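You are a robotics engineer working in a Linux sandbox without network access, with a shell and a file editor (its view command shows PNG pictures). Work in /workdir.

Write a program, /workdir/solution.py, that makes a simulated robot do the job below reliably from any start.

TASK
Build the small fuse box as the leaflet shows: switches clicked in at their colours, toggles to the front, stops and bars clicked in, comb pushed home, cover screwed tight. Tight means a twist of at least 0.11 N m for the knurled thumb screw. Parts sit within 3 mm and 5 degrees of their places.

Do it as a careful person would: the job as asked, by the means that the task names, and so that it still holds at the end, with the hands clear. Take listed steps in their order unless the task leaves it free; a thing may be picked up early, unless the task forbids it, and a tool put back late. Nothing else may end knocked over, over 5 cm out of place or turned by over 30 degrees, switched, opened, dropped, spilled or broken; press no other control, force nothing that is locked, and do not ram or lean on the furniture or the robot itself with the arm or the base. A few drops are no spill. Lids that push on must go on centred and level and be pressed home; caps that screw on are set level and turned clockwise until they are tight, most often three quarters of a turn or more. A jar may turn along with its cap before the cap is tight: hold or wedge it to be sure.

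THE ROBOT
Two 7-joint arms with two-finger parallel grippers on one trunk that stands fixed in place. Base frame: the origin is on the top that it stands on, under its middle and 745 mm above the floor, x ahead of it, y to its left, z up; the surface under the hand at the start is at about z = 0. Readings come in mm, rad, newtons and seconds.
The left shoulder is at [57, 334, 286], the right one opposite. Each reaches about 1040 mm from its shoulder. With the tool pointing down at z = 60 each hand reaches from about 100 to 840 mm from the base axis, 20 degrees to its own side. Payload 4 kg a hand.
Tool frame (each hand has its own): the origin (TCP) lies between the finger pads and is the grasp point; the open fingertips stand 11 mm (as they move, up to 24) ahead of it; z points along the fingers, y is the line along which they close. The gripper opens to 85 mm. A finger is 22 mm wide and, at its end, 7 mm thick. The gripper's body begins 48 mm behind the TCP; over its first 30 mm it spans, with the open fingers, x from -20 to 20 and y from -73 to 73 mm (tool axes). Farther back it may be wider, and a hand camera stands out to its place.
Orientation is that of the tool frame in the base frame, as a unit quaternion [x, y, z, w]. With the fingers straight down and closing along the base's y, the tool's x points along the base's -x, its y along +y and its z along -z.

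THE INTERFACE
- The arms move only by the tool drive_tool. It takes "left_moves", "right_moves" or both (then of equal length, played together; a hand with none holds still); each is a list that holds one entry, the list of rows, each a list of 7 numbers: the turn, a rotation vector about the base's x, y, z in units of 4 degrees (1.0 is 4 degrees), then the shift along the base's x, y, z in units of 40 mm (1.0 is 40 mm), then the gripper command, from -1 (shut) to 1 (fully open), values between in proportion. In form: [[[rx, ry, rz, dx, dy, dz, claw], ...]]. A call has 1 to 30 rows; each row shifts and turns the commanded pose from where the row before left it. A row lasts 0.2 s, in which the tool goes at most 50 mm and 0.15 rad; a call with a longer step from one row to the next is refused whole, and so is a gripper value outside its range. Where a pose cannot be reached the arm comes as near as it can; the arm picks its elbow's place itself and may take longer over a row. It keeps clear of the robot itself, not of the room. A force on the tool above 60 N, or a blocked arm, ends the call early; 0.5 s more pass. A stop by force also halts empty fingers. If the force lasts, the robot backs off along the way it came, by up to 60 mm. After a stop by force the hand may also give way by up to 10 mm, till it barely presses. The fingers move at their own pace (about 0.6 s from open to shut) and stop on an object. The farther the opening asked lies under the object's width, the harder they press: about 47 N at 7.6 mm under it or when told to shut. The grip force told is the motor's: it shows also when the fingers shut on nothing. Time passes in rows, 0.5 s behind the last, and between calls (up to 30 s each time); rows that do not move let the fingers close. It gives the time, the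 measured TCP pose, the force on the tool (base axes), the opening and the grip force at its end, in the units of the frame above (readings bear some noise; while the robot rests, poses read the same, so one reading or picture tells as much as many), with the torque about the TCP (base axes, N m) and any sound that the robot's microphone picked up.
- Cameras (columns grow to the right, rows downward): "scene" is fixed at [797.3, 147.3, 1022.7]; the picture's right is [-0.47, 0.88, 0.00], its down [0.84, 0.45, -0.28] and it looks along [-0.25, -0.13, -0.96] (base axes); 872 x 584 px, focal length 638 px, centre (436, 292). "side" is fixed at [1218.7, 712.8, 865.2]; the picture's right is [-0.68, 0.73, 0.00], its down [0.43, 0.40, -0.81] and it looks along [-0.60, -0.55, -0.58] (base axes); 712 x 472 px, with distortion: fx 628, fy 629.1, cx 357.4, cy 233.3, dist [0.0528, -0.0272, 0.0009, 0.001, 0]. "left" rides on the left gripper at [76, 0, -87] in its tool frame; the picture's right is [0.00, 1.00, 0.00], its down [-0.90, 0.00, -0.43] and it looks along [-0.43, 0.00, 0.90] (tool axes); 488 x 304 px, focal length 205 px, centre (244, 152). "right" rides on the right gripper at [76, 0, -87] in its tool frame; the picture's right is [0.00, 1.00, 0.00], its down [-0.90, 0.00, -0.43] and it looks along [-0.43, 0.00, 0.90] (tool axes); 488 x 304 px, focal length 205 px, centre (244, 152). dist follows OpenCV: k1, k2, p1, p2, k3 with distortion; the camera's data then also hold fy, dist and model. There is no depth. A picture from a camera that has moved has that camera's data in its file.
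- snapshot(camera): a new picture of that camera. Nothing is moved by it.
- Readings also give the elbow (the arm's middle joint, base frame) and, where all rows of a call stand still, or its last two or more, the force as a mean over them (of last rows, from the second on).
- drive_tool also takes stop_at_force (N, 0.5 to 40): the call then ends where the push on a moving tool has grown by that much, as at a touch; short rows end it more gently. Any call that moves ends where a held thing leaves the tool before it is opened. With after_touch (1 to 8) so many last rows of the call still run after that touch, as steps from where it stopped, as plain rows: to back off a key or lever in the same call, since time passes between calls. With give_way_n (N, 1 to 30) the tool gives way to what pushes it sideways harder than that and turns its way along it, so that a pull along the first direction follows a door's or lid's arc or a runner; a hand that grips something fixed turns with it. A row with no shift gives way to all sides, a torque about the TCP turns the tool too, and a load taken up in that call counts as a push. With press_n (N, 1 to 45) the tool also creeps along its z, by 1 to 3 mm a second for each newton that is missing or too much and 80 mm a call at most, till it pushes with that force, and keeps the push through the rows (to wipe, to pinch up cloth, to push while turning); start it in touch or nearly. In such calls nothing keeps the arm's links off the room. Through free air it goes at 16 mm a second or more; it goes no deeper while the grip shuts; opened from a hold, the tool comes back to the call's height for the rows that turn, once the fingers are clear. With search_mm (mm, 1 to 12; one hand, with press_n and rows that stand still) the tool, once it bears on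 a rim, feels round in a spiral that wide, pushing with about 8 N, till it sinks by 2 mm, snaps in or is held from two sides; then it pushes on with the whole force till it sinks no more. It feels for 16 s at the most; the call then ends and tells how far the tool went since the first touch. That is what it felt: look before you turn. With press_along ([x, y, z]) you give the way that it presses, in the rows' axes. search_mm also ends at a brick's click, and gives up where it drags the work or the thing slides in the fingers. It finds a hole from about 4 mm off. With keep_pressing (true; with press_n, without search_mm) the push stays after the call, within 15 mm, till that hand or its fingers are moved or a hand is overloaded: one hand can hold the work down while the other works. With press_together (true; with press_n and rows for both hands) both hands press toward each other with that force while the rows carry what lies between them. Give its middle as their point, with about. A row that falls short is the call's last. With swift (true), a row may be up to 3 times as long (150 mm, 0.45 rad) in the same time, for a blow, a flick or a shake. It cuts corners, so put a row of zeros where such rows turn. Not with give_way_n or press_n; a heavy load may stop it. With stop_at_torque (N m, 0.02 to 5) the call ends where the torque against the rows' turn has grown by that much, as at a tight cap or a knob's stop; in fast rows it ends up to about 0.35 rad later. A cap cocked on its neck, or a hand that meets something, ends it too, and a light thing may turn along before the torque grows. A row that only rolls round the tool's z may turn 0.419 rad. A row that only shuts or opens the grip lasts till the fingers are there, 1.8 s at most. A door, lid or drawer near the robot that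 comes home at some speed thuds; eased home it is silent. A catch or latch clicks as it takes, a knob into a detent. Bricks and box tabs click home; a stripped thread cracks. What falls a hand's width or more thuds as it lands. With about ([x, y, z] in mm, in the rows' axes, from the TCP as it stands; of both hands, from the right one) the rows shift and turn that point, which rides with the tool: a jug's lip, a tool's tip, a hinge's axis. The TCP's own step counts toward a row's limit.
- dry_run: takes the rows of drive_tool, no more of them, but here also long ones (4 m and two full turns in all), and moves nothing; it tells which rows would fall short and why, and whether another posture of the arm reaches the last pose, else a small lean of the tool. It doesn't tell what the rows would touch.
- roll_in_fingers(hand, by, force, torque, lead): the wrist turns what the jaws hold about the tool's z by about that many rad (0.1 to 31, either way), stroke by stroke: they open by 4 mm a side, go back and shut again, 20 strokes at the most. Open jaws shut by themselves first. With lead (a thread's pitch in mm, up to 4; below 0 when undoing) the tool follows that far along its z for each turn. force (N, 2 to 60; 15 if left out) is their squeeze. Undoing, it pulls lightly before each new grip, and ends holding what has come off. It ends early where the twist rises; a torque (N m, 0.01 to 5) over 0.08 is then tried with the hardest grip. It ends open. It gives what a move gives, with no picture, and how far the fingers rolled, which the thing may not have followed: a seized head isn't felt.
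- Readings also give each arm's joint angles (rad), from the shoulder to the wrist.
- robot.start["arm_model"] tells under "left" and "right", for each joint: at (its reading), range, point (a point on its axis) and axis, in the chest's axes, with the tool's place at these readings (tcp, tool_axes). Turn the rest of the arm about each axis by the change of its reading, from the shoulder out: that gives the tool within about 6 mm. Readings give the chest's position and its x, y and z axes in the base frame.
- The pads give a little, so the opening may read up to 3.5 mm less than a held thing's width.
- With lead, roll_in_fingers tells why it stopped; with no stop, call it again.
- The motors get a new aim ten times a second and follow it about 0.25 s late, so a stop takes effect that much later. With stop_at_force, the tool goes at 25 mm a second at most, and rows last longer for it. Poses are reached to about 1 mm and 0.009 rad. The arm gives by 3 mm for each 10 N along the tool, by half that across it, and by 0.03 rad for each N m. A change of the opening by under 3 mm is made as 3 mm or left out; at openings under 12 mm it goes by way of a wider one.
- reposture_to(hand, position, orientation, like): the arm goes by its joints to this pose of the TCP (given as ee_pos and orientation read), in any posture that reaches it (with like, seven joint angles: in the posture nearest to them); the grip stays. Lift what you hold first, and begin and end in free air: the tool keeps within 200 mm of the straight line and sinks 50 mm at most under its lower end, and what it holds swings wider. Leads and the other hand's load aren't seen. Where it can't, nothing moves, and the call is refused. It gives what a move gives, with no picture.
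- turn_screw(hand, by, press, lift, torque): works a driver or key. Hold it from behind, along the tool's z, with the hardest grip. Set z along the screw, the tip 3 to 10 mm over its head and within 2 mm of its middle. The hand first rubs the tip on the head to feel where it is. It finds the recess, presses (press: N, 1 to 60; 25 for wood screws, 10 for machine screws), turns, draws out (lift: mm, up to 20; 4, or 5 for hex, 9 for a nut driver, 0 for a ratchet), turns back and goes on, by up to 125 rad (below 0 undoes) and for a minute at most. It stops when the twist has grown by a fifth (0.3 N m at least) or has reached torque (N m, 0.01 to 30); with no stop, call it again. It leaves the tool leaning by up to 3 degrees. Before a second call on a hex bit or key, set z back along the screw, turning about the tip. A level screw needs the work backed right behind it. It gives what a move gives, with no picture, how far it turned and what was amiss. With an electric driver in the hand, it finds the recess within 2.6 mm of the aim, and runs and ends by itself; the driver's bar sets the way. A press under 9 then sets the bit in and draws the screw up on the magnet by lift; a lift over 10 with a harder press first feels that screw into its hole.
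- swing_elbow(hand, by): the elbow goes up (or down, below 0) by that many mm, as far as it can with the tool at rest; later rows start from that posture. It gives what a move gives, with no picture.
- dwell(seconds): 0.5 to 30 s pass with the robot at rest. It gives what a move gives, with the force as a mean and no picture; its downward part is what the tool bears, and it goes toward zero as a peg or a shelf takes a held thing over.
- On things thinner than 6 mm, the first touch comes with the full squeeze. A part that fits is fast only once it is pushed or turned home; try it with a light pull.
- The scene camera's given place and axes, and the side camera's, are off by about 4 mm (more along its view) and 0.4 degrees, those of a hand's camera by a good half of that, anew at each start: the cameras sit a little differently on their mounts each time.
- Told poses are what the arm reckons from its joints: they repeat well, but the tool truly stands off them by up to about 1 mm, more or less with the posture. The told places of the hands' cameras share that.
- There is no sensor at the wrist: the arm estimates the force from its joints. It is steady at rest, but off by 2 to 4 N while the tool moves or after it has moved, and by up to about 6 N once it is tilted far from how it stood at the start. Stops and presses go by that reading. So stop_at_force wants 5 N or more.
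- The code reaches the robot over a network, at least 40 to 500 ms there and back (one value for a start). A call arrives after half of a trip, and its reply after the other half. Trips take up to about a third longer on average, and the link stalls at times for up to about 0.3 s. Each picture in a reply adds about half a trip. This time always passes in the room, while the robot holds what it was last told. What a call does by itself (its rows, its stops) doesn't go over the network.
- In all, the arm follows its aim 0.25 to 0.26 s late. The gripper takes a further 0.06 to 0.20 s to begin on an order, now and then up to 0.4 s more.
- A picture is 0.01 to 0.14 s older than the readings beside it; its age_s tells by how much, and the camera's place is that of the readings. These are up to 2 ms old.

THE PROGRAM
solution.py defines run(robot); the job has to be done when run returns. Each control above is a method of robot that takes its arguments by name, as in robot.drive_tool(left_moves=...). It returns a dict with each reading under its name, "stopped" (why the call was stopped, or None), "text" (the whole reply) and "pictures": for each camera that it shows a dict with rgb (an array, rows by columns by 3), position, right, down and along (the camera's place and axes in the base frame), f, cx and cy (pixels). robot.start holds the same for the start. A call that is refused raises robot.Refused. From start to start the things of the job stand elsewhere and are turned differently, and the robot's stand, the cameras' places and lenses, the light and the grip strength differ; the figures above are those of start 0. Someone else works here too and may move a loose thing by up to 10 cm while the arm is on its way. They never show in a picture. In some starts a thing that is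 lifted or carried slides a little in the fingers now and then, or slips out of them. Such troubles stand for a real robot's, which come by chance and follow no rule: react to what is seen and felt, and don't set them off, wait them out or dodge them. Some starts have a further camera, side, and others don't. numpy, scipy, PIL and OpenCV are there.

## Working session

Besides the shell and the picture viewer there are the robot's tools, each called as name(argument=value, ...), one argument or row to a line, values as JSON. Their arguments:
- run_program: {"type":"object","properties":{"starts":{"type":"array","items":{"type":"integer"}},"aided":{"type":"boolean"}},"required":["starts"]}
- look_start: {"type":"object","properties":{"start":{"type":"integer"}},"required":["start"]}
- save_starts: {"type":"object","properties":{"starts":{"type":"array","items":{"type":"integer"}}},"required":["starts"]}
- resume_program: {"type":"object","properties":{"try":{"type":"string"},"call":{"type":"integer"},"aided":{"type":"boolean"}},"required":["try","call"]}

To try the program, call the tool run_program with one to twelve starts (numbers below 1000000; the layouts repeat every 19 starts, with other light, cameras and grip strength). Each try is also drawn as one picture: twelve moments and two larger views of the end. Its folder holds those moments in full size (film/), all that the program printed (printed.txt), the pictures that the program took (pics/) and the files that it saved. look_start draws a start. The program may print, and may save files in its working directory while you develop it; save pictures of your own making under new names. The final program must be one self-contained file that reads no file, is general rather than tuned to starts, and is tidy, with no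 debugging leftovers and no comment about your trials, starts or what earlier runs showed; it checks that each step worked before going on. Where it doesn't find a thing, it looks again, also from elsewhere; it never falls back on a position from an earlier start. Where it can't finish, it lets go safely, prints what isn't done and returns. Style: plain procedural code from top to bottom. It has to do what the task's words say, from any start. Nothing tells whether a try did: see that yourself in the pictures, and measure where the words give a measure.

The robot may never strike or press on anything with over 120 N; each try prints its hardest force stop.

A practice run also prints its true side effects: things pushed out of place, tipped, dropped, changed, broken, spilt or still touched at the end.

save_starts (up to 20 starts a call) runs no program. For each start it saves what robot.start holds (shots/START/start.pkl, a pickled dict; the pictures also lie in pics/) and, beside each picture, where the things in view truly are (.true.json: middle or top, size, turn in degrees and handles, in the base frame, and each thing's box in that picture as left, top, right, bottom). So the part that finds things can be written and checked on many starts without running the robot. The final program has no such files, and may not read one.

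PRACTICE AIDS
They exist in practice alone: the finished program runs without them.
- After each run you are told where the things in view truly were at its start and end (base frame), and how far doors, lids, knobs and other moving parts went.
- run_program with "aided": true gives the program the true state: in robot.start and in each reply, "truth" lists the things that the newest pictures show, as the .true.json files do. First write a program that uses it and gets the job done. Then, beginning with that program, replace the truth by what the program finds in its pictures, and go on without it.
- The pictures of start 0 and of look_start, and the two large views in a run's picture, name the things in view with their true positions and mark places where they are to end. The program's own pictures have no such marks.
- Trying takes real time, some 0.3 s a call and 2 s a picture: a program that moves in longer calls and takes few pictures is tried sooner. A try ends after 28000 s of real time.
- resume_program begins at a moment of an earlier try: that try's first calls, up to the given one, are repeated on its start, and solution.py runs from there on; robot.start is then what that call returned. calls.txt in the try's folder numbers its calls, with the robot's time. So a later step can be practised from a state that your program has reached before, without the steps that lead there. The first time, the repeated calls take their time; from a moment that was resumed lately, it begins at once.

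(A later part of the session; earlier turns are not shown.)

```bash
cd /workdir; for f in src/*.py; do echo "#### $f"; cat $f; done
```

```text
#### src/00_head.py
"""Builds the small fuse box as its leaflet shows."""

from types import SimpleNamespace

import cv2
import numpy as np
from scipy.spatial.transform import Rotation

#### src/05_colours.py
COLOURS = ["white", "grey", "dark", "red", "orange", "yellow", "purple", "blue", "green", "brass", "copper", "steel", "wood", "slate"]

#### src/10_geometry.py
# ---------------------------------------------------------------- geometry

def turn(vector):
    """Rotation matrix of a rotation vector."""
    return cv2.Rodrigues(np.asarray(vector, float).reshape(3, 1))[0]


def turn_vector(matrix):
    return Rotation.from_matrix(matrix[:3, :3]).as_rotvec()


def pose_of(matrix=None, place=(0, 0, 0)):
    pose = np.eye(4)
    if matrix is not None:
        pose[:3, :3] = matrix
    pose[:3, 3] = place
    return pose


def shift(x=0.0, y=0.0, z=0.0):
    return pose_of(None, (x, y, z))


def about_x(degrees):
    return pose_of(turn([np.radians(degrees), 0, 0]))


def about_y(degrees):
    return pose_of(turn([0, np.radians(degrees), 0]))


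def about_z(degrees):
    return pose_of(turn([0, 0, np.radians(degrees)]))


def inverse(pose):
    back = pose[:3, :3].T
    return pose_of(back, -back @ pose[:3, 3])


def apply(pose, points):
    return np.asarray(points, float) @ pose[:3, :3].T + pose[:3, 3]


def unit(vector):
    return vector / np.maximum(np.linalg.norm(vector, axis=-1, keepdims=True), 1e-12)


def placed(pose, place):
    """The same orientation at another place."""
    return pose_of(pose[:3, :3], place)


def raised(pose, height):
    """The same pose at another height."""
    return placed(pose, (pose[0, 3], pose[1, 3], height))


def gap_between(a, b):
    """Distance in mm and angle in degrees between two poses."""
    angle = np.linalg.norm(turn_vector(a[:3, :3] @ b[:3, :3].T))
    return np.linalg.norm(a[:3, 3] - b[:3, 3]), np.degrees(angle)


def heading(vector):
    return np.degrees(np.arctan2(vector[1], vector[0]))


POINT_DOWN = about_y(180)
#### src/20_arm.py
# ---------------------------------------------------------------- the arms

HANDS = ("left", "right")
OPEN = 85.0
LEAST_ELBOW_BEND = 0.25
MOST_ELBOW_LEAN = 1.0

state = SimpleNamespace()


def command(name, **arguments):
    """One call of the robot; its readings are kept."""
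    reply = getattr(state.robot, name)(**arguments)
    state.readings.update(reply)
    return reply


def tool(hand):
    matrix = Rotation.from_quat(state.readings[hand + "_orientation"]).as_matrix()
    return pose_of(matrix, state.readings[hand + "_ee_pos"])


def joints(hand):
    return np.array(state.readings[hand + "_joint angles"])


def force(hand):
    return np.array(state.readings[hand + "_wrist_force"])


def opening(hand):
    return state.readings[hand + "_grip_width"]


def other(hand):
    return "left" if hand == "right" else "right"


def chain(hand, angles):
    """Tool pose, joint points and joint axes of an arm at these joint angles."""
    model = state.arms[hand]
    matrix, offset = np.eye(3), state.chest
    points, axes = [], []
    for point, axis, change in zip(model["point"], model["axis"], angles - model["at"]):
        points.append(matrix @ point + offset)
        axes.append(matrix @ axis)
        matrix = matrix @ turn(axis * change)
        offset = points[-1] - matrix @ point
    pose = pose_of(matrix @ model["tool_axes"].T, matrix @ model["tcp"] + offset)
    return pose, np.array(points), np.array(axes)


def elbow_lean(points):
    """Angle by which the elbow is swung out of its highest place."""
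    reach = unit(points[5] - points[1])
    return abs(np.arctan2(np.cross(reach, [0, 0, 1]) @ (points[3] - points[1]),
                          ([0, 0, 1] - reach * reach[2]) @ (points[3] - points[1])))


def follow(hand, angles, poses):
    """Joint angles after following the poses as the arm does, and the worst strain on the way.

    Strain is 0 in an easy posture, about 1 at a joint's limit and infinite out of reach.
    """
    low, high = state.arms[hand]["range"].T + [[0.02], [-0.02]]
    low[3] = LEAST_ELBOW_BEND
    strain = 0.0
    for goal in poses:
        for _ in range(14):
            pose, points, axes = chain(hand, angles)
            error = np.r_[(goal[:3, 3] - pose[:3, 3]) / 400, turn_vector(goal @ inverse(pose))]
            if np.abs(error).max() < 0.004:
                break
            jacobian = np.c_[np.cross(axes, pose[:3, 3] - points) / 400, axes].T
            for _ in range(2):
                step = jacobian.T @ np.linalg.solve(jacobian @ jacobian.T + 1e-4 * np.eye(6), error)
                jacobian[:, ((angles >= high) & (step > 0)) | ((angles <= low) & (step < 0))] = 0
            angles = np.clip(angles + step * min(1, 0.4 / (np.abs(step).max() + 1e-9)), low, high)
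        else:
            return angles, np.inf
        lean = elbow_lean(points)
        if lean > MOST_ELBOW_LEAN:
            return angles, np.inf
        room = np.minimum(angles - low, high - angles)
        strain = max(strain, np.clip(1 - room / 0.25, 0, 1).sum() + max(0, lean - 0.5))
    return angles, strain


def posture_for(hand, goal):
    """Easy joint angles for a pose, whatever the arm's present posture, and their strain."""
    shoulder = chain(hand, joints(hand))[1][1]
    angles = np.array([0, 0.6, 0, 1.6, 0, 0.94, 0.0])
    angles[0] = np.radians(heading(goal[:3, 3] - shoulder)) * state.arms[hand]["axis"][0, 2]
    start = chain(hand, angles)[0]
    angles = best_laps(hand, angles, start, goal)[1]
    return follow(hand, angles, [goal])


def between(start, goal, laps=0, step=45.0, turn_step=0.14):
    """Poses on the straight way to the goal, with so many further laps about the tool's axis."""
    axis = np.cross(start[:3, 2], goal[:3, 2])
    swing = unit(axis) * np.arctan2(np.linalg.norm(axis), start[:3, 2] @ goal[:3, 2])
    twist = turn_vector((turn(swing) @ start[:3, :3]).T @ goal[:3, :3])[2] + 2 * np.pi * laps
    way = goal[:3, 3] - start[:3, 3]
    count = int(max(np.linalg.norm(way) / step, np.hypot(np.linalg.norm(swing), twist) / turn_step)) + 1
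    return [pose_of(turn(swing * part) @ start[:3, :3] @ turn([0, 0, twist * part]), start[:3, 3] + way * part)
            for part in np.arange(1, count + 1) / count]


def best_laps(hand, angles, start, goal):
    """The way round that strains the arm least: laps, end angles and strain."""
    twist = turn_vector(start[:3, :3].T @ goal[:3, :3])[2]
    best = None
    for laps in (0, -1 if twist > 0 else 1):
        end, strain = follow(hand, angles, between(start, goal, laps, 120, 0.4))
        if best is None or strain + 0.5 < best[2]:
            best = laps, end, strain
        if strain < 1.2:
            break
    return best


def drive(hand, poses, width=None, **options):
    """Play the poses as rows. Gives the last reply."""
    if width is not None:
        state.width[hand] = width
    claw = float(np.clip(2 * state.width[hand] / OPEN - 1, -1, 1))
    for first in range(0, len(poses), 30):
        rows, last = [], state.aim[hand]
        for pose in poses[first:first + 30]:
            rotation = np.degrees(turn_vector(pose[:3, :3] @ last[:3, :3].T)) / 4
            rows.append([*map(float, rotation), *map(float, (pose[:3, 3] - last[:3, 3]) / 40), claw])
            last = pose
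        reply = command("drive_tool", **{hand + "_moves": [rows]}, **options)
        cut_short = reply["stopped"] or "out of reach" in reply["text"]
        state.aim[hand] = tool(hand) if cut_short or "press_n" in options else last
        if cut_short:
            break
    return reply


def move(hand, *goals, width=None, step=45.0, **options):
    """Go straight from one goal to the next."""
    poses, start, angles = [], state.aim[hand], joints(hand)
    for goal in goals:
        laps, angles, _ = best_laps(hand, angles, start, goal)
        poses += between(start, goal, laps, step)
        start = goal
    return drive(hand, poses, width, **options)


def settle(hand, goal, width=None, step=45.0):
    """Go to a goal in free air and take out what the arm stands off its aim."""
    move(hand, goal, width=width, step=step)
    for _ in range(2):
        distance, angle = gap_between(tool(hand), goal)
        if distance < 0.5 and angle < 0.3:
            break
        state.aim[hand] = tool(hand)
        move(hand, goal)
    return gap_between(tool(hand), goal)[0] < 2.5


def set_fingers(hand, width):
    return drive(hand, [state.aim[hand]], width)


def take_over(robot):
    start = robot.start
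    state.robot, state.readings = robot, dict(start)
    state.chest = np.array(start["chest position"], float)
    state.arms = {hand: {key: np.array(value, float) for key, value in start["arm_model"][hand].items()}
                  for hand in HANDS}
    for model in state.arms.values():
        model["axis"] = unit(model["axis"])
    state.aim = {hand: tool(hand) for hand in HANDS}
    state.width = {hand: OPEN for hand in HANDS}
#### src/30_shapes.py
# ---------------------------------------------------------------- shapes made of blocks

def block(colour, x, y, z, frame=None, is_round=False):
    """A box between the given bounds, or the upright cylinder that fills them."""
    bounds = np.array([x, y, z], float)
    pose = shift(*bounds.mean(axis=1))
    return (pose if frame is None else frame @ pose), np.abs(bounds[:, 1] - bounds[:, 0]) / 2, is_round, colour


def disc(colour, x, y, radius, z, frame=None):
    return block(colour, (x - radius, x + radius), (y - radius, y + radius), z, frame, True)


def span(middle, width):
    return middle - width / 2, middle + width / 2


def shape_of(blocks):
    poses, halves, rounds, colours = zip(*blocks)
    return SimpleNamespace(poses=np.array(poses), halves=np.array(halves), rounds=np.array(rounds),
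                           colours=np.array([COLOURS.index(colour) for colour in colours]))


def joined(items):
    """One shape in the base frame from (shape, pose) pairs."""
    return SimpleNamespace(poses=np.concatenate([pose @ shape.poses for shape, pose in items]),
                           halves=np.concatenate([shape.halves for shape, _ in items]),
                           rounds=np.concatenate([shape.rounds for shape, _ in items]),
                           colours=np.concatenate([shape.colours for shape, _ in items]))


def cast(shape, eye, rays):
    """Distance, block number (-1 for none) and surface normal of what each unit ray hits first."""
    offsets = shape.poses[:, :3, 3] - eye
    aside = (offsets ** 2).sum(axis=1)[:, None] - (offsets @ rays.T) ** 2
    blocks, numbers = np.nonzero(aside < (shape.halves ** 2).sum(axis=1)[:, None])
    axes, halves, rounds = shape.poses[blocks, :3, :3], shape.halves[blocks], shape.rounds[blocks]
    start = np.einsum("bi,bij->bj", -offsets, shape.poses[:, :3, :3])[blocks]
    way = np.einsum("pi,pij->pj", rays[numbers], axes) + 1e-12
    enter = (-np.sign(way) * halves - start) / way
    leave = (np.sign(way) * halves - start) / way
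    flat = (way[:, :2] ** 2).sum(axis=1)
    nearest = -(start[:, :2] * way[:, :2]).sum(axis=1) / flat
    chord = nearest ** 2 - ((start[:, :2] ** 2).sum(axis=1) - halves[:, 0] ** 2) / flat
    chord = np.sign(chord) * np.sqrt(np.abs(chord))
    enter[rounds, :2], leave[rounds, :2] = (nearest - chord)[rounds, None], (nearest + chord)[rounds, None]
    depth = enter.max(axis=1)
    hits = np.flatnonzero((depth < leave.min(axis=1)) & (depth > 0))
    hits = hits[np.argsort(-depth[hits])]
    side = enter[hits].argmax(axis=1)
    facing = -np.eye(3)[side] * np.sign(way[hits])
    curved = rounds[hits] & (side < 2)
    facing[curved] = unit((start[hits] + way[hits] * depth[hits, None])[curved] * [1, 1, 0])
    distance, found, normals = np.full(len(rays), 1e6), np.full(len(rays), -1), np.zeros((len(rays), 3))
    distance[numbers[hits]], found[numbers[hits]] = depth[hits], blocks[hits]
    normals[numbers[hits]] = np.einsum("pij,pj->pi", axes[hits], facing)
    return distance, found, normals


def spread(length, spacing):
    """Evenly spread places between -1 and 1 on a stretch of this length."""
    count = max(1, int(round(length / spacing)))
    return (np.arange(count) + 0.5) * 2 / count - 1


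def edge_points(shape, eye, spacing):
    """Points on all edges and outlines of the blocks, seen or not: places, directions, block numbers."""
    places, directions, numbers = [], [], []
    for number, (pose, half, is_round) in enumerate(zip(shape.poses, shape.halves, shape.rounds)):
        lines, points, tangents = [], [], []
        if is_round:
            angles = np.pi * spread(max(2 * np.pi * half[0], 8 * spacing), spacing)
            ring = np.c_[np.cos(angles), np.sin(angles), 0 * angles]
            for level in (1, -1) if half[2] > 0.5 else (1,):
                points.append((ring + [0, 0, level]) * half)
                tangents.append(np.cross([0, 0, 1], ring))
            seen_from = apply(inverse(pose), eye)
            aside = np.arccos(min(1, half[0] / np.hypot(*seen_from[:2])))
            for angle in np.radians(heading(seen_from)) + np.array([aside, -aside]):
                lines.append((2, np.array([np.cos(angle), np.sin(angle), 0])))
        else:
            signs = [(1, -1) if size > 0.5 else (1,) for size in half]
            lines = [(axis, np.roll([0, a, b], axis)) for axis in range(3)
                     for a in signs[(axis + 1) % 3] for b in signs[(axis + 2) % 3]]
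        for axis, corner in lines:
            if half[axis] > 0.4 * spacing:
                along = spread(2 * half[axis], spacing)[:, None] * np.eye(3)[axis]
                points.append((corner + along) * half)
                tangents.append(0 * along + np.eye(3)[axis])
        if points:
            places.append(apply(pose, np.concatenate(points)))
            directions.append(np.concatenate(tangents) @ pose[:3, :3].T)
            numbers.append(np.full(len(places[-1]), number))
    return np.concatenate(places), np.concatenate(directions), np.concatenate(numbers)


#### src/35_parts.py
# ---------------------------------------------------------------- the kit (mm; y to the back, z up from the foot)

PLATE_TOP, RAIL_TOP, RAIL_Y = 21.8, 29.2, 5.0
POST_X, POST_TOP = 113.3, 69.0
POCKET_X, POCKET_Y = 50.0, 76.0
RIB_TOP, COMB_X = 37.0, 27.0
NOTCH, SHOULDER, NOSE_TOP = 5.7, 43.6, 65.7
COVER_TOP, HANDLE_Y = 50.0, -39.0
SWITCH_ROW = [("red", 36), ("dark", 36), ("orange", 18), ("yellow", 18), ("yellow", 18), ("orange", 18),
              ("purple", 18), ("purple", 18)]
SWITCH_X = np.cumsum([width for _, width in SWITCH_ROW]) - [width / 2 for _, width in SWITCH_ROW] - 90


def switch_blocks(colour, width):
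    side, top = span(0, width - 0.5), span(NOSE_TOP, 0.4)
    blocks = [block("grey", side, (-42.5, 42.5), (NOTCH, SHOULDER)),
              block("grey", side, (-42.5, -18.2), (0, NOTCH + 1)),
              block("grey", side, (18.2, 42.5), (0, NOTCH + 1)),
              block("grey", side, (-22.4, 22.4), (SHOULDER - 1, NOSE_TOP)),
              block(colour, span(0, width - 2.6), (10.2, 21.1), top),
              block("dark", span(0, width - 4.6), (-16.9, -0.9), top),
              block(colour, span(0, width - 5), (-15.8, -9.4), (NOSE_TOP, 73.5)),
              block(colour, span(0, width - 2.6), span(-22.4, 0.4), (48.4, 64.5))]
    for x in np.arange(9 - width / 2, width / 2, 18):
        for end in (1, -1):
            blocks.append(disc("steel", x, 33.1 * end, 3.3, span(SHOULDER, 0.2)))
            blocks.append(block("dark", span(x, 9), span(42.5 * end, 0.2), (17.4, 23.5)))
    return blocks


def stop_blocks():
    side = span(0, 7.7)
    return [block("slate", side, (-24, 24), (NOTCH, 33.7)),
            block("slate", side, (-24, -18.2), (0, NOTCH + 1)), block("slate", side, (18.2, 24), (0, NOTCH + 1))]


def bar_blocks(colour):
    return [block(colour, (-40, 40), (-7, 7), (0, 12)), block("brass", span(0, 73.8), span(0, 7.4), (11, 21.2))]


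def comb_blocks():
    return [block("slate", span(0, 131), (-11.5, -0.4), (0, 13.2)),
            block("copper", span(0, 127), (-4.3, -0.6), span(13.2, 0.6)),
            *[block("copper", span(18 * tooth, 4.3), (-1, 11.3), (5.8, 7.2)) for tooth in range(-3, 4)]]


def screw_blocks():
    return [disc("dark", 0, 0, 11, (12, 26)), disc("dark", 0, 0, 2.5, (0, 13))]


def holder_blocks():
    return [block("wood", (-12, 12), (-12, 12), (0, 12)), disc("dark", 0, 0, 2.8, span(12, 0.2))]


def cover_blocks():
    lid, wall, paint = (COVER_TOP - 2.5, COVER_TOP), (0, COVER_TOP), span(COVER_TOP, 0.2)
    blocks = [block("white", (-125, 125), (-95, RAIL_Y - 23.3), lid),
              block("white", (-125, 125), (RAIL_Y + 23.3, 95), lid),
              block("white", span(0, 58), span(HANDLE_Y, 10), (COVER_TOP - 1, 67)),
              block("yellow", (-96.2, -74.3), (-70.8, -51.4), paint)]
    for end in (1, -1):
        blocks += [block("white", (90.4 * end, 125 * end), (-95, 95), lid),
                   block("white", (122.5 * end, 125 * end), (-95, 95), wall),
                   block("white", (-125, 125), (92.5 * end, 95 * end), wall),
                   disc("dark", POST_X * end, RAIL_Y, 3.1, paint)]
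    return blocks


def base_blocks():
    paint, rim = span(PLATE_TOP, 0.2), (PLATE_TOP, 26.2)
    blocks = [block("wood", (-130, 130), (-99, 99), (0, 16.2)),
              block("white", span(0, 250.3), span(0, 190.4), (15, PLATE_TOP)),
              block("steel", span(0, 204.7), span(RAIL_Y, 34.8), (RAIL_TOP - 1.2, RAIL_TOP))]
    blocks += [block(colour, span(x, width - 3.4), (52.9, 59.3), paint)
               for x, (colour, width) in zip(SWITCH_X, SWITCH_ROW)]
    blocks += [block("dark", span(25 * slot, 13.7), span(RAIL_Y, 4.6), span(RAIL_TOP, 0.2))
               for slot in np.arange(-3.5, 4)]
    blocks += [block("white", span(x, 5.7), (-89, -39.5), (PLATE_TOP, RIB_TOP)) for x in (-35, 18, 71)]
    for colour, end in (("blue", -1), ("green", 1)):
        pocket = shift(POCKET_X * end, POCKET_Y)
        guide = shift(COMB_X + 68.5 * end, -39.6) @ about_z(4.7 * end)
        blocks += [block(colour, (-41, 41), (-8, 8), span(PLATE_TOP, 0.6), pocket),
                   block("white", span(0, 3.3), (-35.4, 0), (PLATE_TOP, 44.3), guide),
                   disc("white", POST_X * end, RAIL_Y, 5.9, (PLATE_TOP, POST_TOP)),
                   disc("brass", POST_X * end, RAIL_Y, 3.4, span(POST_TOP, 0.2))]
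        for side in (1, -1):
            blocks += [block(colour, (-43.5, 43.5), (7.6 * side, 10.3 * side), rim, pocket),
                       block(colour, (40.8 * side, 43.5 * side), (-10.3, 10.3), rim, pocket),
                       disc("steel", 108.2 * end, 77.2 * side, 3.7, span(PLATE_TOP, 0.6))]
    return blocks


def fingertip(width):
    """How far the fingertips stand ahead of the TCP at this opening."""
    return np.sqrt(57.4 ** 2 - (width / 2 - 5.5) ** 2) - 32.8


def gripper_blocks(width):
    """The hand in its tool frame."""
    tip, inner = fingertip(width), width / 2
    knuckle = np.array([65 + 0.12 * width, -66 - 0.3 * width])
    blocks = [block("dark", (-20, 20), (-42, 42), (-105, -48)), disc("dark", 0, 0, 40, (-175, -102)),
              block("dark", (-56, -30), (-18, 18), (-124, -86)), block("dark", (63, 100), (-21, 21), (-120, -92)),
              block("dark", (35, 70), (-8, 8), (-128, -105))]
    for side in (about_z(0), about_z(180)):
        blocks += [block("dark", (-11, 11), (inner, inner + 7), (tip - 37, tip), side),
                   block("dark", (-9, 9), (inner + 6, inner + 13), (tip - 40, tip - 6), side),
                   block("dark", (-14, 14), (inner + 3, inner + 21), (tip - 52, tip - 36), side)]
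        for start, end, across in (([inner + 25, tip - 44], knuckle - [7, 0], 14), ([inner + 8, tip - 46], [13, -80], 20)):
            way = np.subtract(end, start)
            link = side @ shift(0, *start) @ about_x(heading(way))
            blocks.append(block("dark", (-across, across), (-3, np.hypot(*way)), (-7, 7), link))
    return blocks
```

```bash
cd /workdir; for f in dev/L.py dev/D.py dev/dims.py dev/stats.py dev/bundle.py lay.py mont.py solution.py; do echo "#### $f"; cat $f; done
```

```text
#### dev/L.py
"""loads all src files into one namespace, with dev helpers"""
import glob,os,pickle,sys,json
for _f in sorted(glob.glob('/workdir/src/*.py')):
    exec(compile(open(_f).read(),_f,'exec'),globals())
np.set_printoptions(precision=2, suppress=True, linewidth=170)
def hp(yaw,tilt=0,p=(0,0,0),roll=0): return shift(*p)@about_z(yaw)@about_y(-tilt)@about_x(roll)@POINT_DOWN
def brief(h, tag=''):
    S=state.readings
    extra = [l[:200] for l in S['text'].split('\n') if not l.startswith(('left', 'right', 'chest', 'clock', 'truth'))]
    print(tag, f't={S["clock"]}', tool(h)[:3,3], 'err',tool(h)[:3,3]-state.aim[h][:3,3], 'F', force(h), 'T', S[h+'_ft_torque'], 'w', S[h+'_grip_width'], S[h+'_finger_force'], extra)
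def dlook(h,target,dist,yaw,tilt,safe=170,roll=0):
    R=hp(yaw,tilt,roll=roll)
    p=np.array(target)-dist*R[:3,:3]@[-0.25,0,0.968]-R[:3,:3]@[76,0,-87]
    T=placed(R,p); a=state.aim[h]
    move(h,raised(a,max(safe,a[2,3])),raised(T,max(safe,p[2])),T)
    e=tool(h)[:3,3]-p
    print('look',h,p.round(),'err',e,np.degrees(turn_vector(tool(h)@inverse(T))))
    return command('snapshot',camera=h)
def tr(*names):
    for t in state.readings.get('truth') or []:
        if any(n in t['name'] for n in names): print('   T',t['name'],t['centre'],t['yaw'],t['tilt'],{k:v for k,v in t.items() if k not in('name','centre','size','yaw','tilt','box','foot_top_z')} or '')
def snap(c='scene'): return command('snapshot',camera=c)
def carry(h,T,safe=170,**k):
    a=state.aim[h]; move(h,raised(a,max(safe,a[2,3])),raised(T,max(safe,T[2,3])),**k); settle(h,T)
def short(h,tag=''):
    S=state.readings
    extra = [l[:160] for l in S['text'].split('\n') if not l.startswith(('left_', 'right_', 'chest', 'clock', 'truth')) and 'joints allow' not in l]
    print(tag, tool(h)[:3,3], 'e',(tool(h)[:3,3]-state.aim[h][:3,3]).round(1), 'F', force(h), 'w', S[h+'_grip_width'], extra or '')
def xpush(h,way,most=50,fb=0.25,tag='',n=12,back=True):
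    start=state.aim[h]; f0=force(h); way=np.array(way,float); log=[]
    for i in range(n):
        f=force(h)-f0; along=-f@way; side=f+along*way
        move(h,shift(*(way*5+fb*side))@state.aim[h])
        f=force(h)-f0
        log.append(f'{(tool(h)[:3,3]-start[:3,3]).round(1)}{f.round()}')
        heard=[l for l in state.readings['text'].split('\n') if 'heard' in l or 'stopped' in l]
        if heard or -f@way>most: break
    print(tag,' '.join(log),heard,'aim',state.aim[h][:3,3]-start[:3,3],'T',state.readings[h+'_ft_torque'])
    if back: move(h,tool(h))
#### dev/D.py
"""offline helpers"""
from L import *
from PIL import Image
def loadpic(f):
    f=f.replace('.png','')
    c=json.load(open(f+'.json'));c={k:(np.array(v) if isinstance(v,list) else v) for k,v in c.items()}
    c['rgb']=np.array(Image.open(f+'.png').convert('RGB'));c['file']=f;return c
def proj0(c,P):
    d=np.asarray(P)-c['position'];z=d@c['along']
    return np.stack([c['cx']+c['f']*(d@c['right'])/z,c['cy']+c['f']*(d@c['down'])/z],-1)
def ortho(c,T,ext,s=4,grid=10,gamma=1):
    """plane z=0 of frame T, ext=(x0,x1,y0,y1); image x right, y up"""
    xs=np.arange(ext[0],ext[1],1/s);ys=np.arange(ext[3],ext[2],-1/s)
    X,Y=np.meshgrid(xs,ys);uv=proj0(c,apply(T,np.stack([X,Y,0*X],-1))).astype(np.float32)-0.5
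    im=cv2.remap(c['rgb'],uv[...,0],uv[...,1],cv2.INTER_CUBIC)
    im=(255*(im/255.)**gamma).astype(np.uint8)
    for x in range(int(np.ceil(ext[0]/grid))*grid,int(ext[1]),grid):
        u=int(round((x-ext[0])*s));im[::4,min(u,im.shape[1]-1)]=(0,255,255) if x%(5*grid) else (255,0,255)
        if x%(2*grid)==0: cv2.putText(im,str(x),(u+1,10),0,0.35,(255,0,0),1)
    for y in range(int(np.ceil(ext[2]/grid))*grid,int(ext[3]),grid):
        v=int(round((ext[3]-y)*s));im[min(v,im.shape[0]-1),::4]=(0,255,255) if y%(5*grid) else (255,0,255)
        if y%(2*grid)==0: cv2.putText(im,str(y),(0,v-1),0,0.35,(255,0,0),1)
    return im
def show(ims,cols=2,out='/workdir/pics/v.png'):
    h=max(i.shape[0] for i in ims);w=max(i.shape[1] for i in ims)
    M=np.zeros((h*((len(ims)+cols-1)//cols),w*min(cols,len(ims)),3),np.uint8)
    for k,i in enumerate(ims): M[(k//cols)*h:(k//cols)*h+i.shape[0],(k%cols)*w:(k%cols)*w+i.shape[1]]=i
    Image.fromarray(M).save(out)
def pics(run,cam): return sorted(glob.glob(glob.glob(f'/workdir/runs/{run:03d}_*')[0]+f'/pics/*_{cam}.png'))
#### dev/dims.py
from D import *
from scipy.optimize import least_squares
from bundle import campose
def m_switch(d,w,col):
    h=w/2-d['gap']
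    b=[block('grey',(-h,h),(-42.5,42.5),(d['notch'],d['sh'])),block('grey',(-h,h),(-42.5,-d['nw']),(0,d['notch']+1)),block('grey',(-h,h),(d['nw'],42.5),(0,d['notch']+1)),
       block('grey',(-h,h),(-d['nose'],d['nose']),(d['sh']-1,d['top'])),
       block(col,(-h+d['pin'],h-d['pin']),(d['p0'],d['p1']),(d['top']-.2,d['top']+.2)),
       block('dark',(-h+d['sin'],h-d['sin']),(d['s0'],d['s1']),(d['top']-.2,d['top']+.2)),
       block(col,(-h+d['tin'],h-d['tin']),(d['t0'],d['t1']),(d['top'],d['ttop'])),
       block(col,(-h+d['pin'],h-d['pin']),(-d['nose']+.2,-d['nose']-.2),(d['f0'],d['f1']),)]
    for x in ([0] if w<20 else [-9,9]):
        for s in (1,-1):
            b.append(disc('dark',x,s*d['sy'],d['sr'],(d['sh']-.1,d['sh']+.1)))
            b.append(block('dark',span(x,d['hw']),(s*42.4,s*42.6),(d['h0'],d['h1'])))
    return b
def m_bar(d,col): return [block(col,(-40,40),(-7,7),(0,d['bh'])),block('brass',span(0,d['bl']),span(0,d['bw']),(d['bh']-1,d['bt']))]
def m_stop(d): return [block('slate',span(0,d['ew']),(-24,24),(d['en'],d['et'])),block('slate',span(0,d['ew']),(-24,-d['enw']),(0,d['en']+1)),block('slate',span(0,d['ew']),(d['enw'],24),(0,d['en']+1))]
def m_comb(d): return [block('slate',span(0,d['cl']),(-11.5,d['cy']),(0,d['ch'])),block('copper',span(0,d['sl']),(d['sy0'],d['sy1']),(d['ch']-.2,d['ch']+.2))]+[block('copper',span(d['tx']+18*k,d['tw']),(d['cy']-1,d['ty']),(d['tz0'],d['tz1'])) for k in range(-3,4)]
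def m_screw(d): return [disc('dark',0,0,d['hr'],(d['hz'],26)),disc('dark',0,0,d['kr'],(0,d['hz']+1))]
def m_holder(d): return [block('wood',span(0,d['ow']),span(0,d['ow']),(0,d['oh'])),disc('dark',0,0,d['or'],(d['oh']-.1,d['oh']+.1))]
def m_cover(d):
    t=d['vt'];wy=d['vy']
    return [block('white',(-125,125),(-95,wy-d['wh']),(0,t)),block('white',(-125,125),(wy+d['wh'],95),(0,t)),block('white',(-125,-d['ww']),(-95,95),(0,t)),block('white',(d['ww'],125),(-95,95),(0,t)),
      block('dark',span(0,2*d['ww']+2),span(wy,2*d['wh']+2),(t-4,t-d['vth'])),block('white',span(d['gx'],d['gl']),(d['g0'],d['g1']),(t-1,d['gt'])),block('yellow',(d['y0'],d['y1']),(d['y2'],d['y3']),(t-.1,t+.1)),
      disc('dark',-d['vx'],d['vhy'],d['vr'],(t-.1,t+.1)),disc('dark',d['vx'],d['vhy'],d['vr'],(t-.1,t+.1))]
def m_base(d):
    p=d['pz'];ry=d['ry']
    b=[block('wood',(-130,130),(-99,99),(0,d['bz'])),block('white',span(0,d['pw']),(d['py0'],d['py1']),(d['bz']-1,p)),block('steel',span(0,d['rl']),span(ry,d['rw']),(d['rz']-1.2,d['rz']))]
    x=-90
    for c,w in zip(['red','dark','orange','yellow','yellow','orange','purple','purple'],[36,36]+[18]*6):
        b.append(block(c,span((x+w/2)*d['pitch']/18+d['mx'],w-d['mg']),(d['m0'],d['m1']),(p-.1,p+.1)));x+=w
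    for k in range(8): b.append(block('dark',span((k-3.5)*d['slp'],d['sll']),span(ry,d['slw']),(d['rz']-.1,d['rz']+.1)))
    for c,s in (('blue',-1),('green',1)):
        X=s*d['qx'];Y=d['qy'];L=d['ql']/2;W=d['qw']/2;l=d['qli']/2;w=d['qwi']/2;z=(p,d['qz'])
        b+=[block(c,(X-L,X+L),(Y-W,Y-w),z),block(c,(X-L,X+L),(Y+w,Y+W),z),block(c,(X-L,X-l),(Y-W,Y+W),z),block(c,(X+l,X+L),(Y-W,Y+W),z),block(c,(X-l,X+l),(Y-w,Y+w),(p-.1,p+.3))]
        b+=[disc('white',s*d['ox'],d['oy'],d['orr'],(p,d['oz'])),disc('brass',s*d['ox'],d['oy'],d['ori'],(d['oz']-.1,d['oz']+.1))]
        for yy in (d['scy0'],d['scy1']): b.append(disc('steel',s*d['scx'],yy,d['scr'],(p,p+.4)))
        b.append(block('white',span(0,d['gdw']),(-d['gdl'],0),(p,d['gdz']),shift(d['gdx']+s*d['gds'],d['gdy'],0)@about_z(s*d['gda'])))
    for k in (-1,0,1): b.append(block('white',span(d['ribx']+k*d['ribp'],d['ribw']),(d['rib0'],d['rib1']),(p,d['ribz'])))
    return b
D0=dict(gap=.2,notch=5.5,sh=44,nw=18,nose=22.5,top=68,pin=1,p0=9,p1=21,sin=2,s0=-16,s1=-1,tin=2,t0=-16,t1=-9,ttop=75,f0=54,f1=66,sy=32,sr=3.5,hw=9,h0=18,h1=28,
 bh=12,bl=74,bw=8,bt=21,ew=8,en=5.5,et=34,enw=18,cl=132,cy=0,ch=14,sl=128,sy0=-5,sy1=-1,tx=0,tw=5,ty=11.5,tz0=6,tz1=8,hr=11,hz=12,kr=3,ow=26,oh=12,
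 vt=52,vy=4.5,wh=23.2,ww=91,vth=2.5,gx=0,gl=60,g0=-46,g1=-35,gt=68,y0=-96,y1=-75,y2=-72,y3=-53,vx=113,vhy=4.5,vr=3,
 pz=23,ry=4.5,bz=20,pw=246,py0=-93,py1=93,rl=208,rw=35,rz=30.5,pitch=18,mx=0,mg=3.5,m0=52,m1=58,slp=25.5,sll=14,slw=4.5,qx=50,qy=75,ql=87,qw=21,qli=81,qwi=15,qz=29,ox=113,oy=4.5,orr=5.5,oz=69,ori=3.2,scx=108,scy0=76,scy1=-76,scr=4,
 gdw=3,gdl=37,gdz=46,gdx=27,gds=69,gdy=-40,gda=5,ribx=18,ribp=53,ribw=6,rib0=-88,rib1=-40,ribz=41);D0['or']=3
def world(d):
    o=lambda n,x,y,z,a:shift(x+d.get(n+'_x',0),y+d.get(n+'_y',0),z)@about_z(a)
    W=[(m_base(d),o('B',443,-60,11,90)),(m_cover(d),o('C',407,-350,9,90)),(m_comb(d),o('K',554.5,-395,9,90)),(m_screw(d),o('S',560,-230,10,0)),(m_holder(d),o('H',560,-285,9,0)),(m_holder(d),o('S',560,-230,9,0)),
     (m_switch(d,36,'red'),o('a',467,175,9,90)),(m_switch(d,36,'dark'),o('a',467,243,9,90)),(m_switch(d,18,'yellow'),o('a',467,115,9,90))]
    W+=[(m_switch(d,18,c),o('b',350,115+50*k,9,90)) for k,c in enumerate(['orange','yellow','purple','orange','purple'])]
    W+=[(m_stop(d),o('e',446,315,9,0)),(m_stop(d),o('f',488,315,9,0)),(m_bar(d,'blue'),o('n',555,155,9,90)),(m_bar(d,'green'),o('g',546,280,16,93+d.get('g_a',0))@about_x(90)@shift(0,0,-11))]
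    return joined([(shape_of(b),p) for b,p in W])
def seen(W,c,sp=3):
    eye=c['position'];P,T,N=edge_points(W,eye,sp)
    ok=(P-eye)@c['along']>40;P,T,N=P[ok],T[ok],N[ok]
    uv=proj0(c,P);ok=(uv[:,0]>8)&(uv[:,0]<480)&(uv[:,1]>8)&((uv[:,1]<176)|((abs(uv[:,0]-244)<66)&(uv[:,1]<265)))&(np.linalg.norm(P-eye,axis=1)<290)
    P,T,N,uv=P[ok],T[ok],N[ok],uv[ok]
    if not len(P): return None
    t=unit(proj0(c,P+T*.1)-uv);n=np.c_[-t[:,1],t[:,0]]
    ray=lambda q:unit(c['along']+np.outer((q[:,0]-c['cx'])/c['f'],c['right'])+np.outer((q[:,1]-c['cy'])/c['f'],c['down']))
    dist=np.linalg.norm(P-eye,axis=1)
    A=cast(W,eye,ray(uv+.05*n));B=cast(W,eye,ray(uv-.05*n))
    ok=(abs(np.minimum(A[0],B[0])-dist)<.6)&((A[1]==N)|(B[1]==N))
    A=cast(W,eye,ray(uv+1.0*n));B=cast(W,eye,ray(uv-1.0*n))
    ca=np.where(A[1]<0,-1,W.colours[A[1]]);cb=np.where(B[1]<0,-1,W.colours[B[1]])
    ok&=(ca!=cb)|((A[2]*B[2]).sum(1)<.5)
    return P[ok],N[ok],uv[ok],n[ok]
def measure(c,uv,n,reach):
    im=cv2.GaussianBlur(c['rgb'].astype(np.float32),(0,0),.6)
    s=np.arange(-reach-1,reach+1.01,.5);t=np.c_[n[:,1],-n[:,0]]
    pr=0
    for k in (-1,0,1):
        q=(uv[:,None]+s[:,None]*n[:,None]+k*t[:,None]-.5).astype(np.float32);pr=pr+cv2.remap(im,q[...,0],q[...,1],cv2.INTER_CUBIC)/3
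    g=np.linalg.norm(pr[:,2:]-pr[:,:-2],axis=2);s=s[1:-1]
    pk=(g[:,1:-1]>=g[:,2:])&(g[:,1:-1]>g[:,:-2]);sc=pk*np.minimum(g[:,1:-1],30)*np.exp(-.5*(s[1:-1]/(reach*.7))**2)
    i=sc.argmax(1)+1;r=np.arange(len(g));a,b,e=g[r,i-1],g[r,i],g[r,i+1]
    return s[i]+.25*(a-e)/(a-2*b+e-1e-6),np.clip((b-4)/15,0,1)*(sc.max(1)>0)
def draw(c,W,s=3):
    im=cv2.resize(c['rgb'],None,fx=s,fy=s,interpolation=cv2.INTER_CUBIC);r=seen(W,c,1.5)
    if r:
        for u,v in r[2]: im[int(v*s),int(u*s)]=(0,255,0);im[int(v*s),int(u*s)-1]=(255,0,255)
    return im
if __name__=='__main__':
    sets=pickle.load(open('/workdir/dev/cal.pkl','rb'));sets=[sets[0],sets[1][:8],sets[2]]
    d=dict(D0);d.update({k+a:0 for k in 'BCKSHabefng' for a in('_x','_y')});d['g_a']=0
    keys=list(d);x0=np.array([d[k] for k in keys],float);sig=np.array([(.4 if '_' in k and k[0]!='S' else 3) for k in keys])
    cams=[(k,c,campose(c)) for k,s in enumerate(sets) for c in s];nd=len(keys);n=nd+18+6*len(cams)
    x=np.r_[x0,np.zeros(n-nd)];prior=np.r_[sig,np.tile(np.repeat([2,.25],3),3),np.tile(np.repeat([.4,.08],3),len(cams))];m0=x.copy()
    def setcam(x,j):
        k,c,T=cams[j];v=x[nd+6*k:nd+6*k+6]+x[nd+18+6*j:nd+24+6*j];p=T@pose_of(turn(np.radians(v[3:])),v[:3]);c['right'],c['down'],c['along'],c['position']=p[:3].T.copy()
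    for reach in (5,4,3,3,2.5,2,2,1.5,1.5):
        W=world(dict(zip(keys,x)));Ws=[world(dict(zip(keys,x[:nd]+.1*np.eye(nd)[i]))) for i in range(nd)]
        J=[];r=[];w=[]
        for j,(k,c,T) in enumerate(cams):
            setcam(x,j);sv=seen(W,c)
            if not sv or not len(sv[0]): continue
            P,N,uv,nn=sv;off,wt=measure(c,uv,nn,reach)
            loc=np.einsum('pi,pij->pj',P-W.poses[N,:3,3],W.poses[N,:3,:3])/W.halves[N];Jj=np.zeros((len(P),n))
            for i,V in enumerate(Ws): Jj[:,i]=((proj0(c,np.einsum('pij,pj->pi',V.poses[N,:3,:3],loc*V.halves[N])+V.poses[N,:3,3])-uv)*nn).sum(1)/.1
            for i in range(6):
                y=x.copy();y[nd+6*k+i]+=.01;setcam(y,j);Jj[:,nd+6*k+i]=Jj[:,nd+18+6*j+i]=((proj0(c,P)-uv)*nn).sum(1)/.01
            setcam(x,j);J.append(Jj);r.append(off);w.append(wt)
        J=np.vstack(J);r=np.concatenate(r);w=np.concatenate(w);dx=np.zeros(n)
        for _ in range(5):
            ww=w/(1+((r-J@dx)/(reach*.25))**2)/1.0;H=J.T@(J*ww[:,None])+np.diag(prior**-2.);dx=np.linalg.solve(H,J.T@(ww*r)+(m0-x)/prior**2)
        x=x+dx;print(reach,len(r),np.median(abs(r[w>.5])))
    sd=np.sqrt(np.diag(np.linalg.inv(H)))
    print(' '.join(f'{k}={v:.1f}'+('?' if s>.5 else '') for k,v,s in zip(keys,x,sd)));print(x[nd:nd+18])
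    for j in range(len(cams)): setcam(x,j)
    pickle.dump((dict(zip(keys,x)),sets),open('/workdir/dev/dims.pkl','wb'))
    W=world(dict(zip(keys,x)));show([draw(sets[a][b],W,2)[:420] for a,b in [(0,0),(0,2),(0,4),(0,7),(1,0),(1,2),(0,9),(2,7)]],2)
#### dev/stats.py
from D import *
COLOURS+=[c for c in ('mat','table','pad') if c not in COLOURS]
SH={'fuse box base':base_blocks(),'busbar comb':comb_blocks(),'fuse box cover':cover_blocks(),'main switch':switch_blocks('red',36),'earth trip':switch_blocks('dark',36),
 'orange breaker':switch_blocks('orange',18),'yellow breaker':switch_blocks('yellow',18),'purple breaker':switch_blocks('purple',18),'rail end stop':stop_blocks(),'neutral bar':bar_blocks('blue'),'earth bar':bar_blocks('green'),'knurled thumb screw':screw_blocks()}
SH={k:shape_of(v) for k,v in SH.items()}
def truth(s):
    T=json.load(open(f'/workdir/shots/{s}/pics/000_scene.true.json'))['things']
    ms=[t for t in T if t['name']=='main switch'][0]
    M=shift(*ms['centre'][:2],0)@about_z(ms['yaw']-90)@shift(-467,-175)
    return T,M
def world(s):
    T,M=truth(s);W=[]
    for t in T:
        if t['tilt']>10: continue
        W.append((SH[t['name']],shift(*t['centre'][:2],t['foot_top_z'][0])@about_z(t['yaw'])))
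    W.append((shape_of([block('mat',(285,600),(-480,350),(5,9))]),M))
    W.append((shape_of([block('table',(240,640),(-560,420),(0,5))]),M))
    return W
if __name__=='__main__':
    for s in range(39):
        W=joined(world(s))
        for cam in('scene','left','right'):
            c=loadpic(f'/workdir/shots/{s}/pics/000_{cam}')
            h,w=c['rgb'].shape[:2];k=2
            v,u=np.mgrid[0:(h if cam=='scene' else 175):k,0:w:k]
            rays=unit(c['along']+np.outer((u.ravel()+.5-c['cx'])/c['f'],c['right'])+np.outer((v.ravel()+.5-c['cy'])/c['f'],c['down']))
            n=np.concatenate([cast(W,c['position'],rays[i:i+20000])[1] for i in range(0,len(rays),20000)])
            lab=np.where(n<0,-1,W.colours[n]);px=c['rgb'][v.ravel(),u.ravel()].astype(float)
            out=[]
            m=np.median(px[lab==COLOURS.index('mat')],0)
            for name in('table','white','blue','green'):
                q=px[lab==COLOURS.index(name)]
                out.append(f'{name} {np.round(np.log((np.median(q,0)+5)/(m+5)),2) if len(q)>30 else None}')
            print(s,cam,m,np.round(np.log([(m[0]+5)/(m[1]+5),(m[1]+5)/(m[2]+5)]),2),*out)
#### dev/bundle.py
from D import *
from scipy.optimize import least_squares
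def campose(c):
    M=np.c_[c['right'],c['down'],c['along']];U,_,V=np.linalg.svd(M);return pose_of(U@V,c['position'])
def bundle(files):
    C=[loadpic(f) for f in files];sift=cv2.SIFT_create(contrastThreshold=0.015);K=[]
    for c in C:
        g=cv2.resize(cv2.cvtColor(c['rgb'],cv2.COLOR_RGB2GRAY),None,fx=2,fy=2,interpolation=cv2.INTER_CUBIC)
        m=np.ones_like(g);m[350:,:]=0;m[350:560,370:610]=1
        k,d=sift.detectAndCompute(g,m);K.append((np.array([p.pt for p in k])/2+0.125,d))
    M=[];bf=cv2.BFMatcher()
    T=[campose(c) for c in C]
    def rays(uv): return np.c_[(uv-[244,152])/204.7,np.ones(len(uv))]
    def epi(A,B,a,b):
        t=B[:3,3]-A[:3,3];da=unit(a@A[:3,:3].T);db=unit(b@B[:3,:3].T)
        n=np.cross(da,db);nn=np.linalg.norm(n,axis=1);n=n/nn[:,None]
        s=(np.cross(t,db)*n).sum(1)/nn;u=(np.cross(t,da)*n).sum(1)/nn
        return (n@t)/np.hypot(s,u)*204.7,s,u
    for i in range(len(C)):
        for j in range(i):
            if np.linalg.norm(T[i][:3,3]-T[j][:3,3])<30: continue
            mm=[m for m,n in bf.knnMatch(K[i][1],K[j][1],k=2) if m.distance<0.75*n.distance]
            if len(mm)<4: continue
            a=rays(K[i][0][[m.queryIdx for m in mm]]);b=rays(K[j][0][[m.trainIdx for m in mm]])
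            e,s,u=epi(T[i],T[j],a,b);ok=(abs(e)<6)&(s>60)&(u>60)&(s<600)&(u<600)
            if ok.sum()>3: M.append((i,j,a[ok],b[ok]))
    def poses(x): return [t@pose_of(turn(np.radians(x[3:6]+x[9+6*k:12+6*k])),x[:3]+x[6+6*k:9+6*k]) for k,t in enumerate(T)]
    def res(x):
        P=poses(x)
        return np.concatenate([epi(P[i],P[j],a,b)[0]/0.4 for i,j,a,b in M]+[x[:6]/np.repeat([2.5,.25],3),x[6:]/np.tile(np.repeat([.4,.08],3),len(C))])
    r=least_squares(res,np.zeros(6+6*len(C)),loss='cauchy')
    print('matches',sum(len(m[2]) for m in M),len(M),'x',r.x[:6],'med',np.median(abs(r.fun))*0.4)
    for c,p in zip(C,poses(r.x)): c['right'],c['down'],c['along'],c['position']=p[:3].T.copy()
    return C
if __name__=='__main__':
    R=bundle(pics(7,'right')[1:]);Lf=bundle(pics(8,'left')[1:11]);R34=bundle(pics(5,'right')[1:])
    pickle.dump((R,Lf,R34),open('/workdir/dev/cal.pkl','wb'))
#### lay.py
import json,numpy as np,pickle,os,sys
for s in range(19):
    T={}
    d=json.load(open(f'shots/{s}/pics/000_scene.true.json'))['things']
    st=pickle.load(open(f'shots/{s}/start.pkl','rb'))
    cov=[t for t in d if t['name']=='fuse box cover'][0]
    a=np.radians(cov['yaw']-90); R=np.array([[np.cos(a),np.sin(a)],[-np.sin(a),np.cos(a)]])
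    o=np.array(cov['centre'][:2])
    print('START',s,'cover',cov['centre'],cov['yaw'],list(st['pictures']),len(d),'L',st['left_ee_pos'],'R',st['right_ee_pos'])
    nom={'busbar comb':[(554,-395)],'fuse box cover':[(407,-350)],'main switch':[(467,175)],'earth trip':[(467,243)],'orange breaker':[(350,115),(350,265)],'yellow breaker':[(350,165),(467,115)],'purple breaker':[(350,215),(350,315)],'rail end stop':[(446,315),(488,315)],'neutral bar':[(555,155)],'earth bar':[(555,270)],'knurled thumb screw':[(560,-285)]}
    for t in d:
        p=R@(np.array(t['centre'][:2])-o)+[407,-350]
        if t['name'] in nom and min(np.hypot(*(p-n)) for n in nom[t['name']])<2.5 and t['tilt']==0: continue
        print('    ',t['name'],p.round(),t['centre'],'yaw',t['yaw'],'rel',(t['yaw']-cov['yaw']+180)%360-180,'tilt',t['tilt'])
#### mont.py
import sys,glob
from PIL import Image, ImageDraw
def mont(files,out,cols=2,scale=2,crop=None):
    ims=[Image.open(f).convert('RGB') for f in files]
    if crop: ims=[i.crop(crop) for i in ims]
    w=max(i.width for i in ims);h=max(i.height for i in ims);w=int(w*scale);h=int(h*scale)
    M=Image.new('RGB',(w*cols,h*((len(ims)+cols-1)//cols)))
    for k,(i,f) in enumerate(zip(ims,files)):
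        i=i.resize((int(i.width*scale),int(i.height*scale)),Image.BICUBIC)
        ImageDraw.Draw(i).text((3,3),f.split('/')[-1],fill=(255,0,255))
        M.paste(i,((k%cols)*w,(k//cols)*h))
    M.save(out)
if __name__=='__main__':
    a=sys.argv
    crop=tuple(map(int,a[3].split(','))) if ',' in a[3] else None
    mont(a[4:] if crop else a[3:],'/workdir/pics/v.png',int(a[1]),float(a[2]),crop)
#### solution.py
import sys; sys.path.insert(0, '/workdir/dev')
from L import *
import pickle
def txt(): return [l[:300] for l in state.readings['text'].split('\n') if not l.startswith(('left_', 'right_', 'chest', 'clock', 'truth')) and 'allow' not in l]
def find(name,near):
    ts=[t for t in state.readings['truth'] if name in t['name'] and np.hypot(t['centre'][0]-near[0],t['centre'][1]-near[1])<40]
    return [(t['centre'],t['yaw']) for t in ts]
def run(robot):
    if 'arm_model' not in robot.start: robot.start['arm_model']=pickle.load(open('/workdir/shots/15/start.pkl','rb'))['arm_model']
    take_over(robot)
    h='right'; state.width[h]=28
    T=hp(-90,0,(439.5,-175.3,82.8+5.2+2+24))
    print(gap_between(placed(T,tool(h)[:3,3]),tool(h)))
    settle(h,T@about_z(-30)); snap(h)
    for i in range(48):
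        drive(h,[T@about_z(-30)],0); t0=state.readings['right_ft_torque']
        r=drive(h,[T@about_z(x)@shift(0,0,1.0) for x in (-10,10,30)],0)
        line=(i,r['clock'],tool(h)[2,3],round(np.degrees(turn_vector(inverse(T)@tool(h))[2]),1),force(h),t0[2],r['right_ft_torque'][2],opening(h),txt())
        set_fingers(h,28); drive(h,[T@about_z(x) for x in (10,-10,-30)])
        snap(h); b=find('base',(440,-60)); print(*line,find('screw',(440,-175)),b[0][1] if b else None)
        if 'heard' in r['text'] or not b or abs(b[0][1]-90)>4: break
    move(h,shift(0,0,60)@T); snap(h); snap(); print(find('screw',(440,-175)),find('base',(440,-60)))
```

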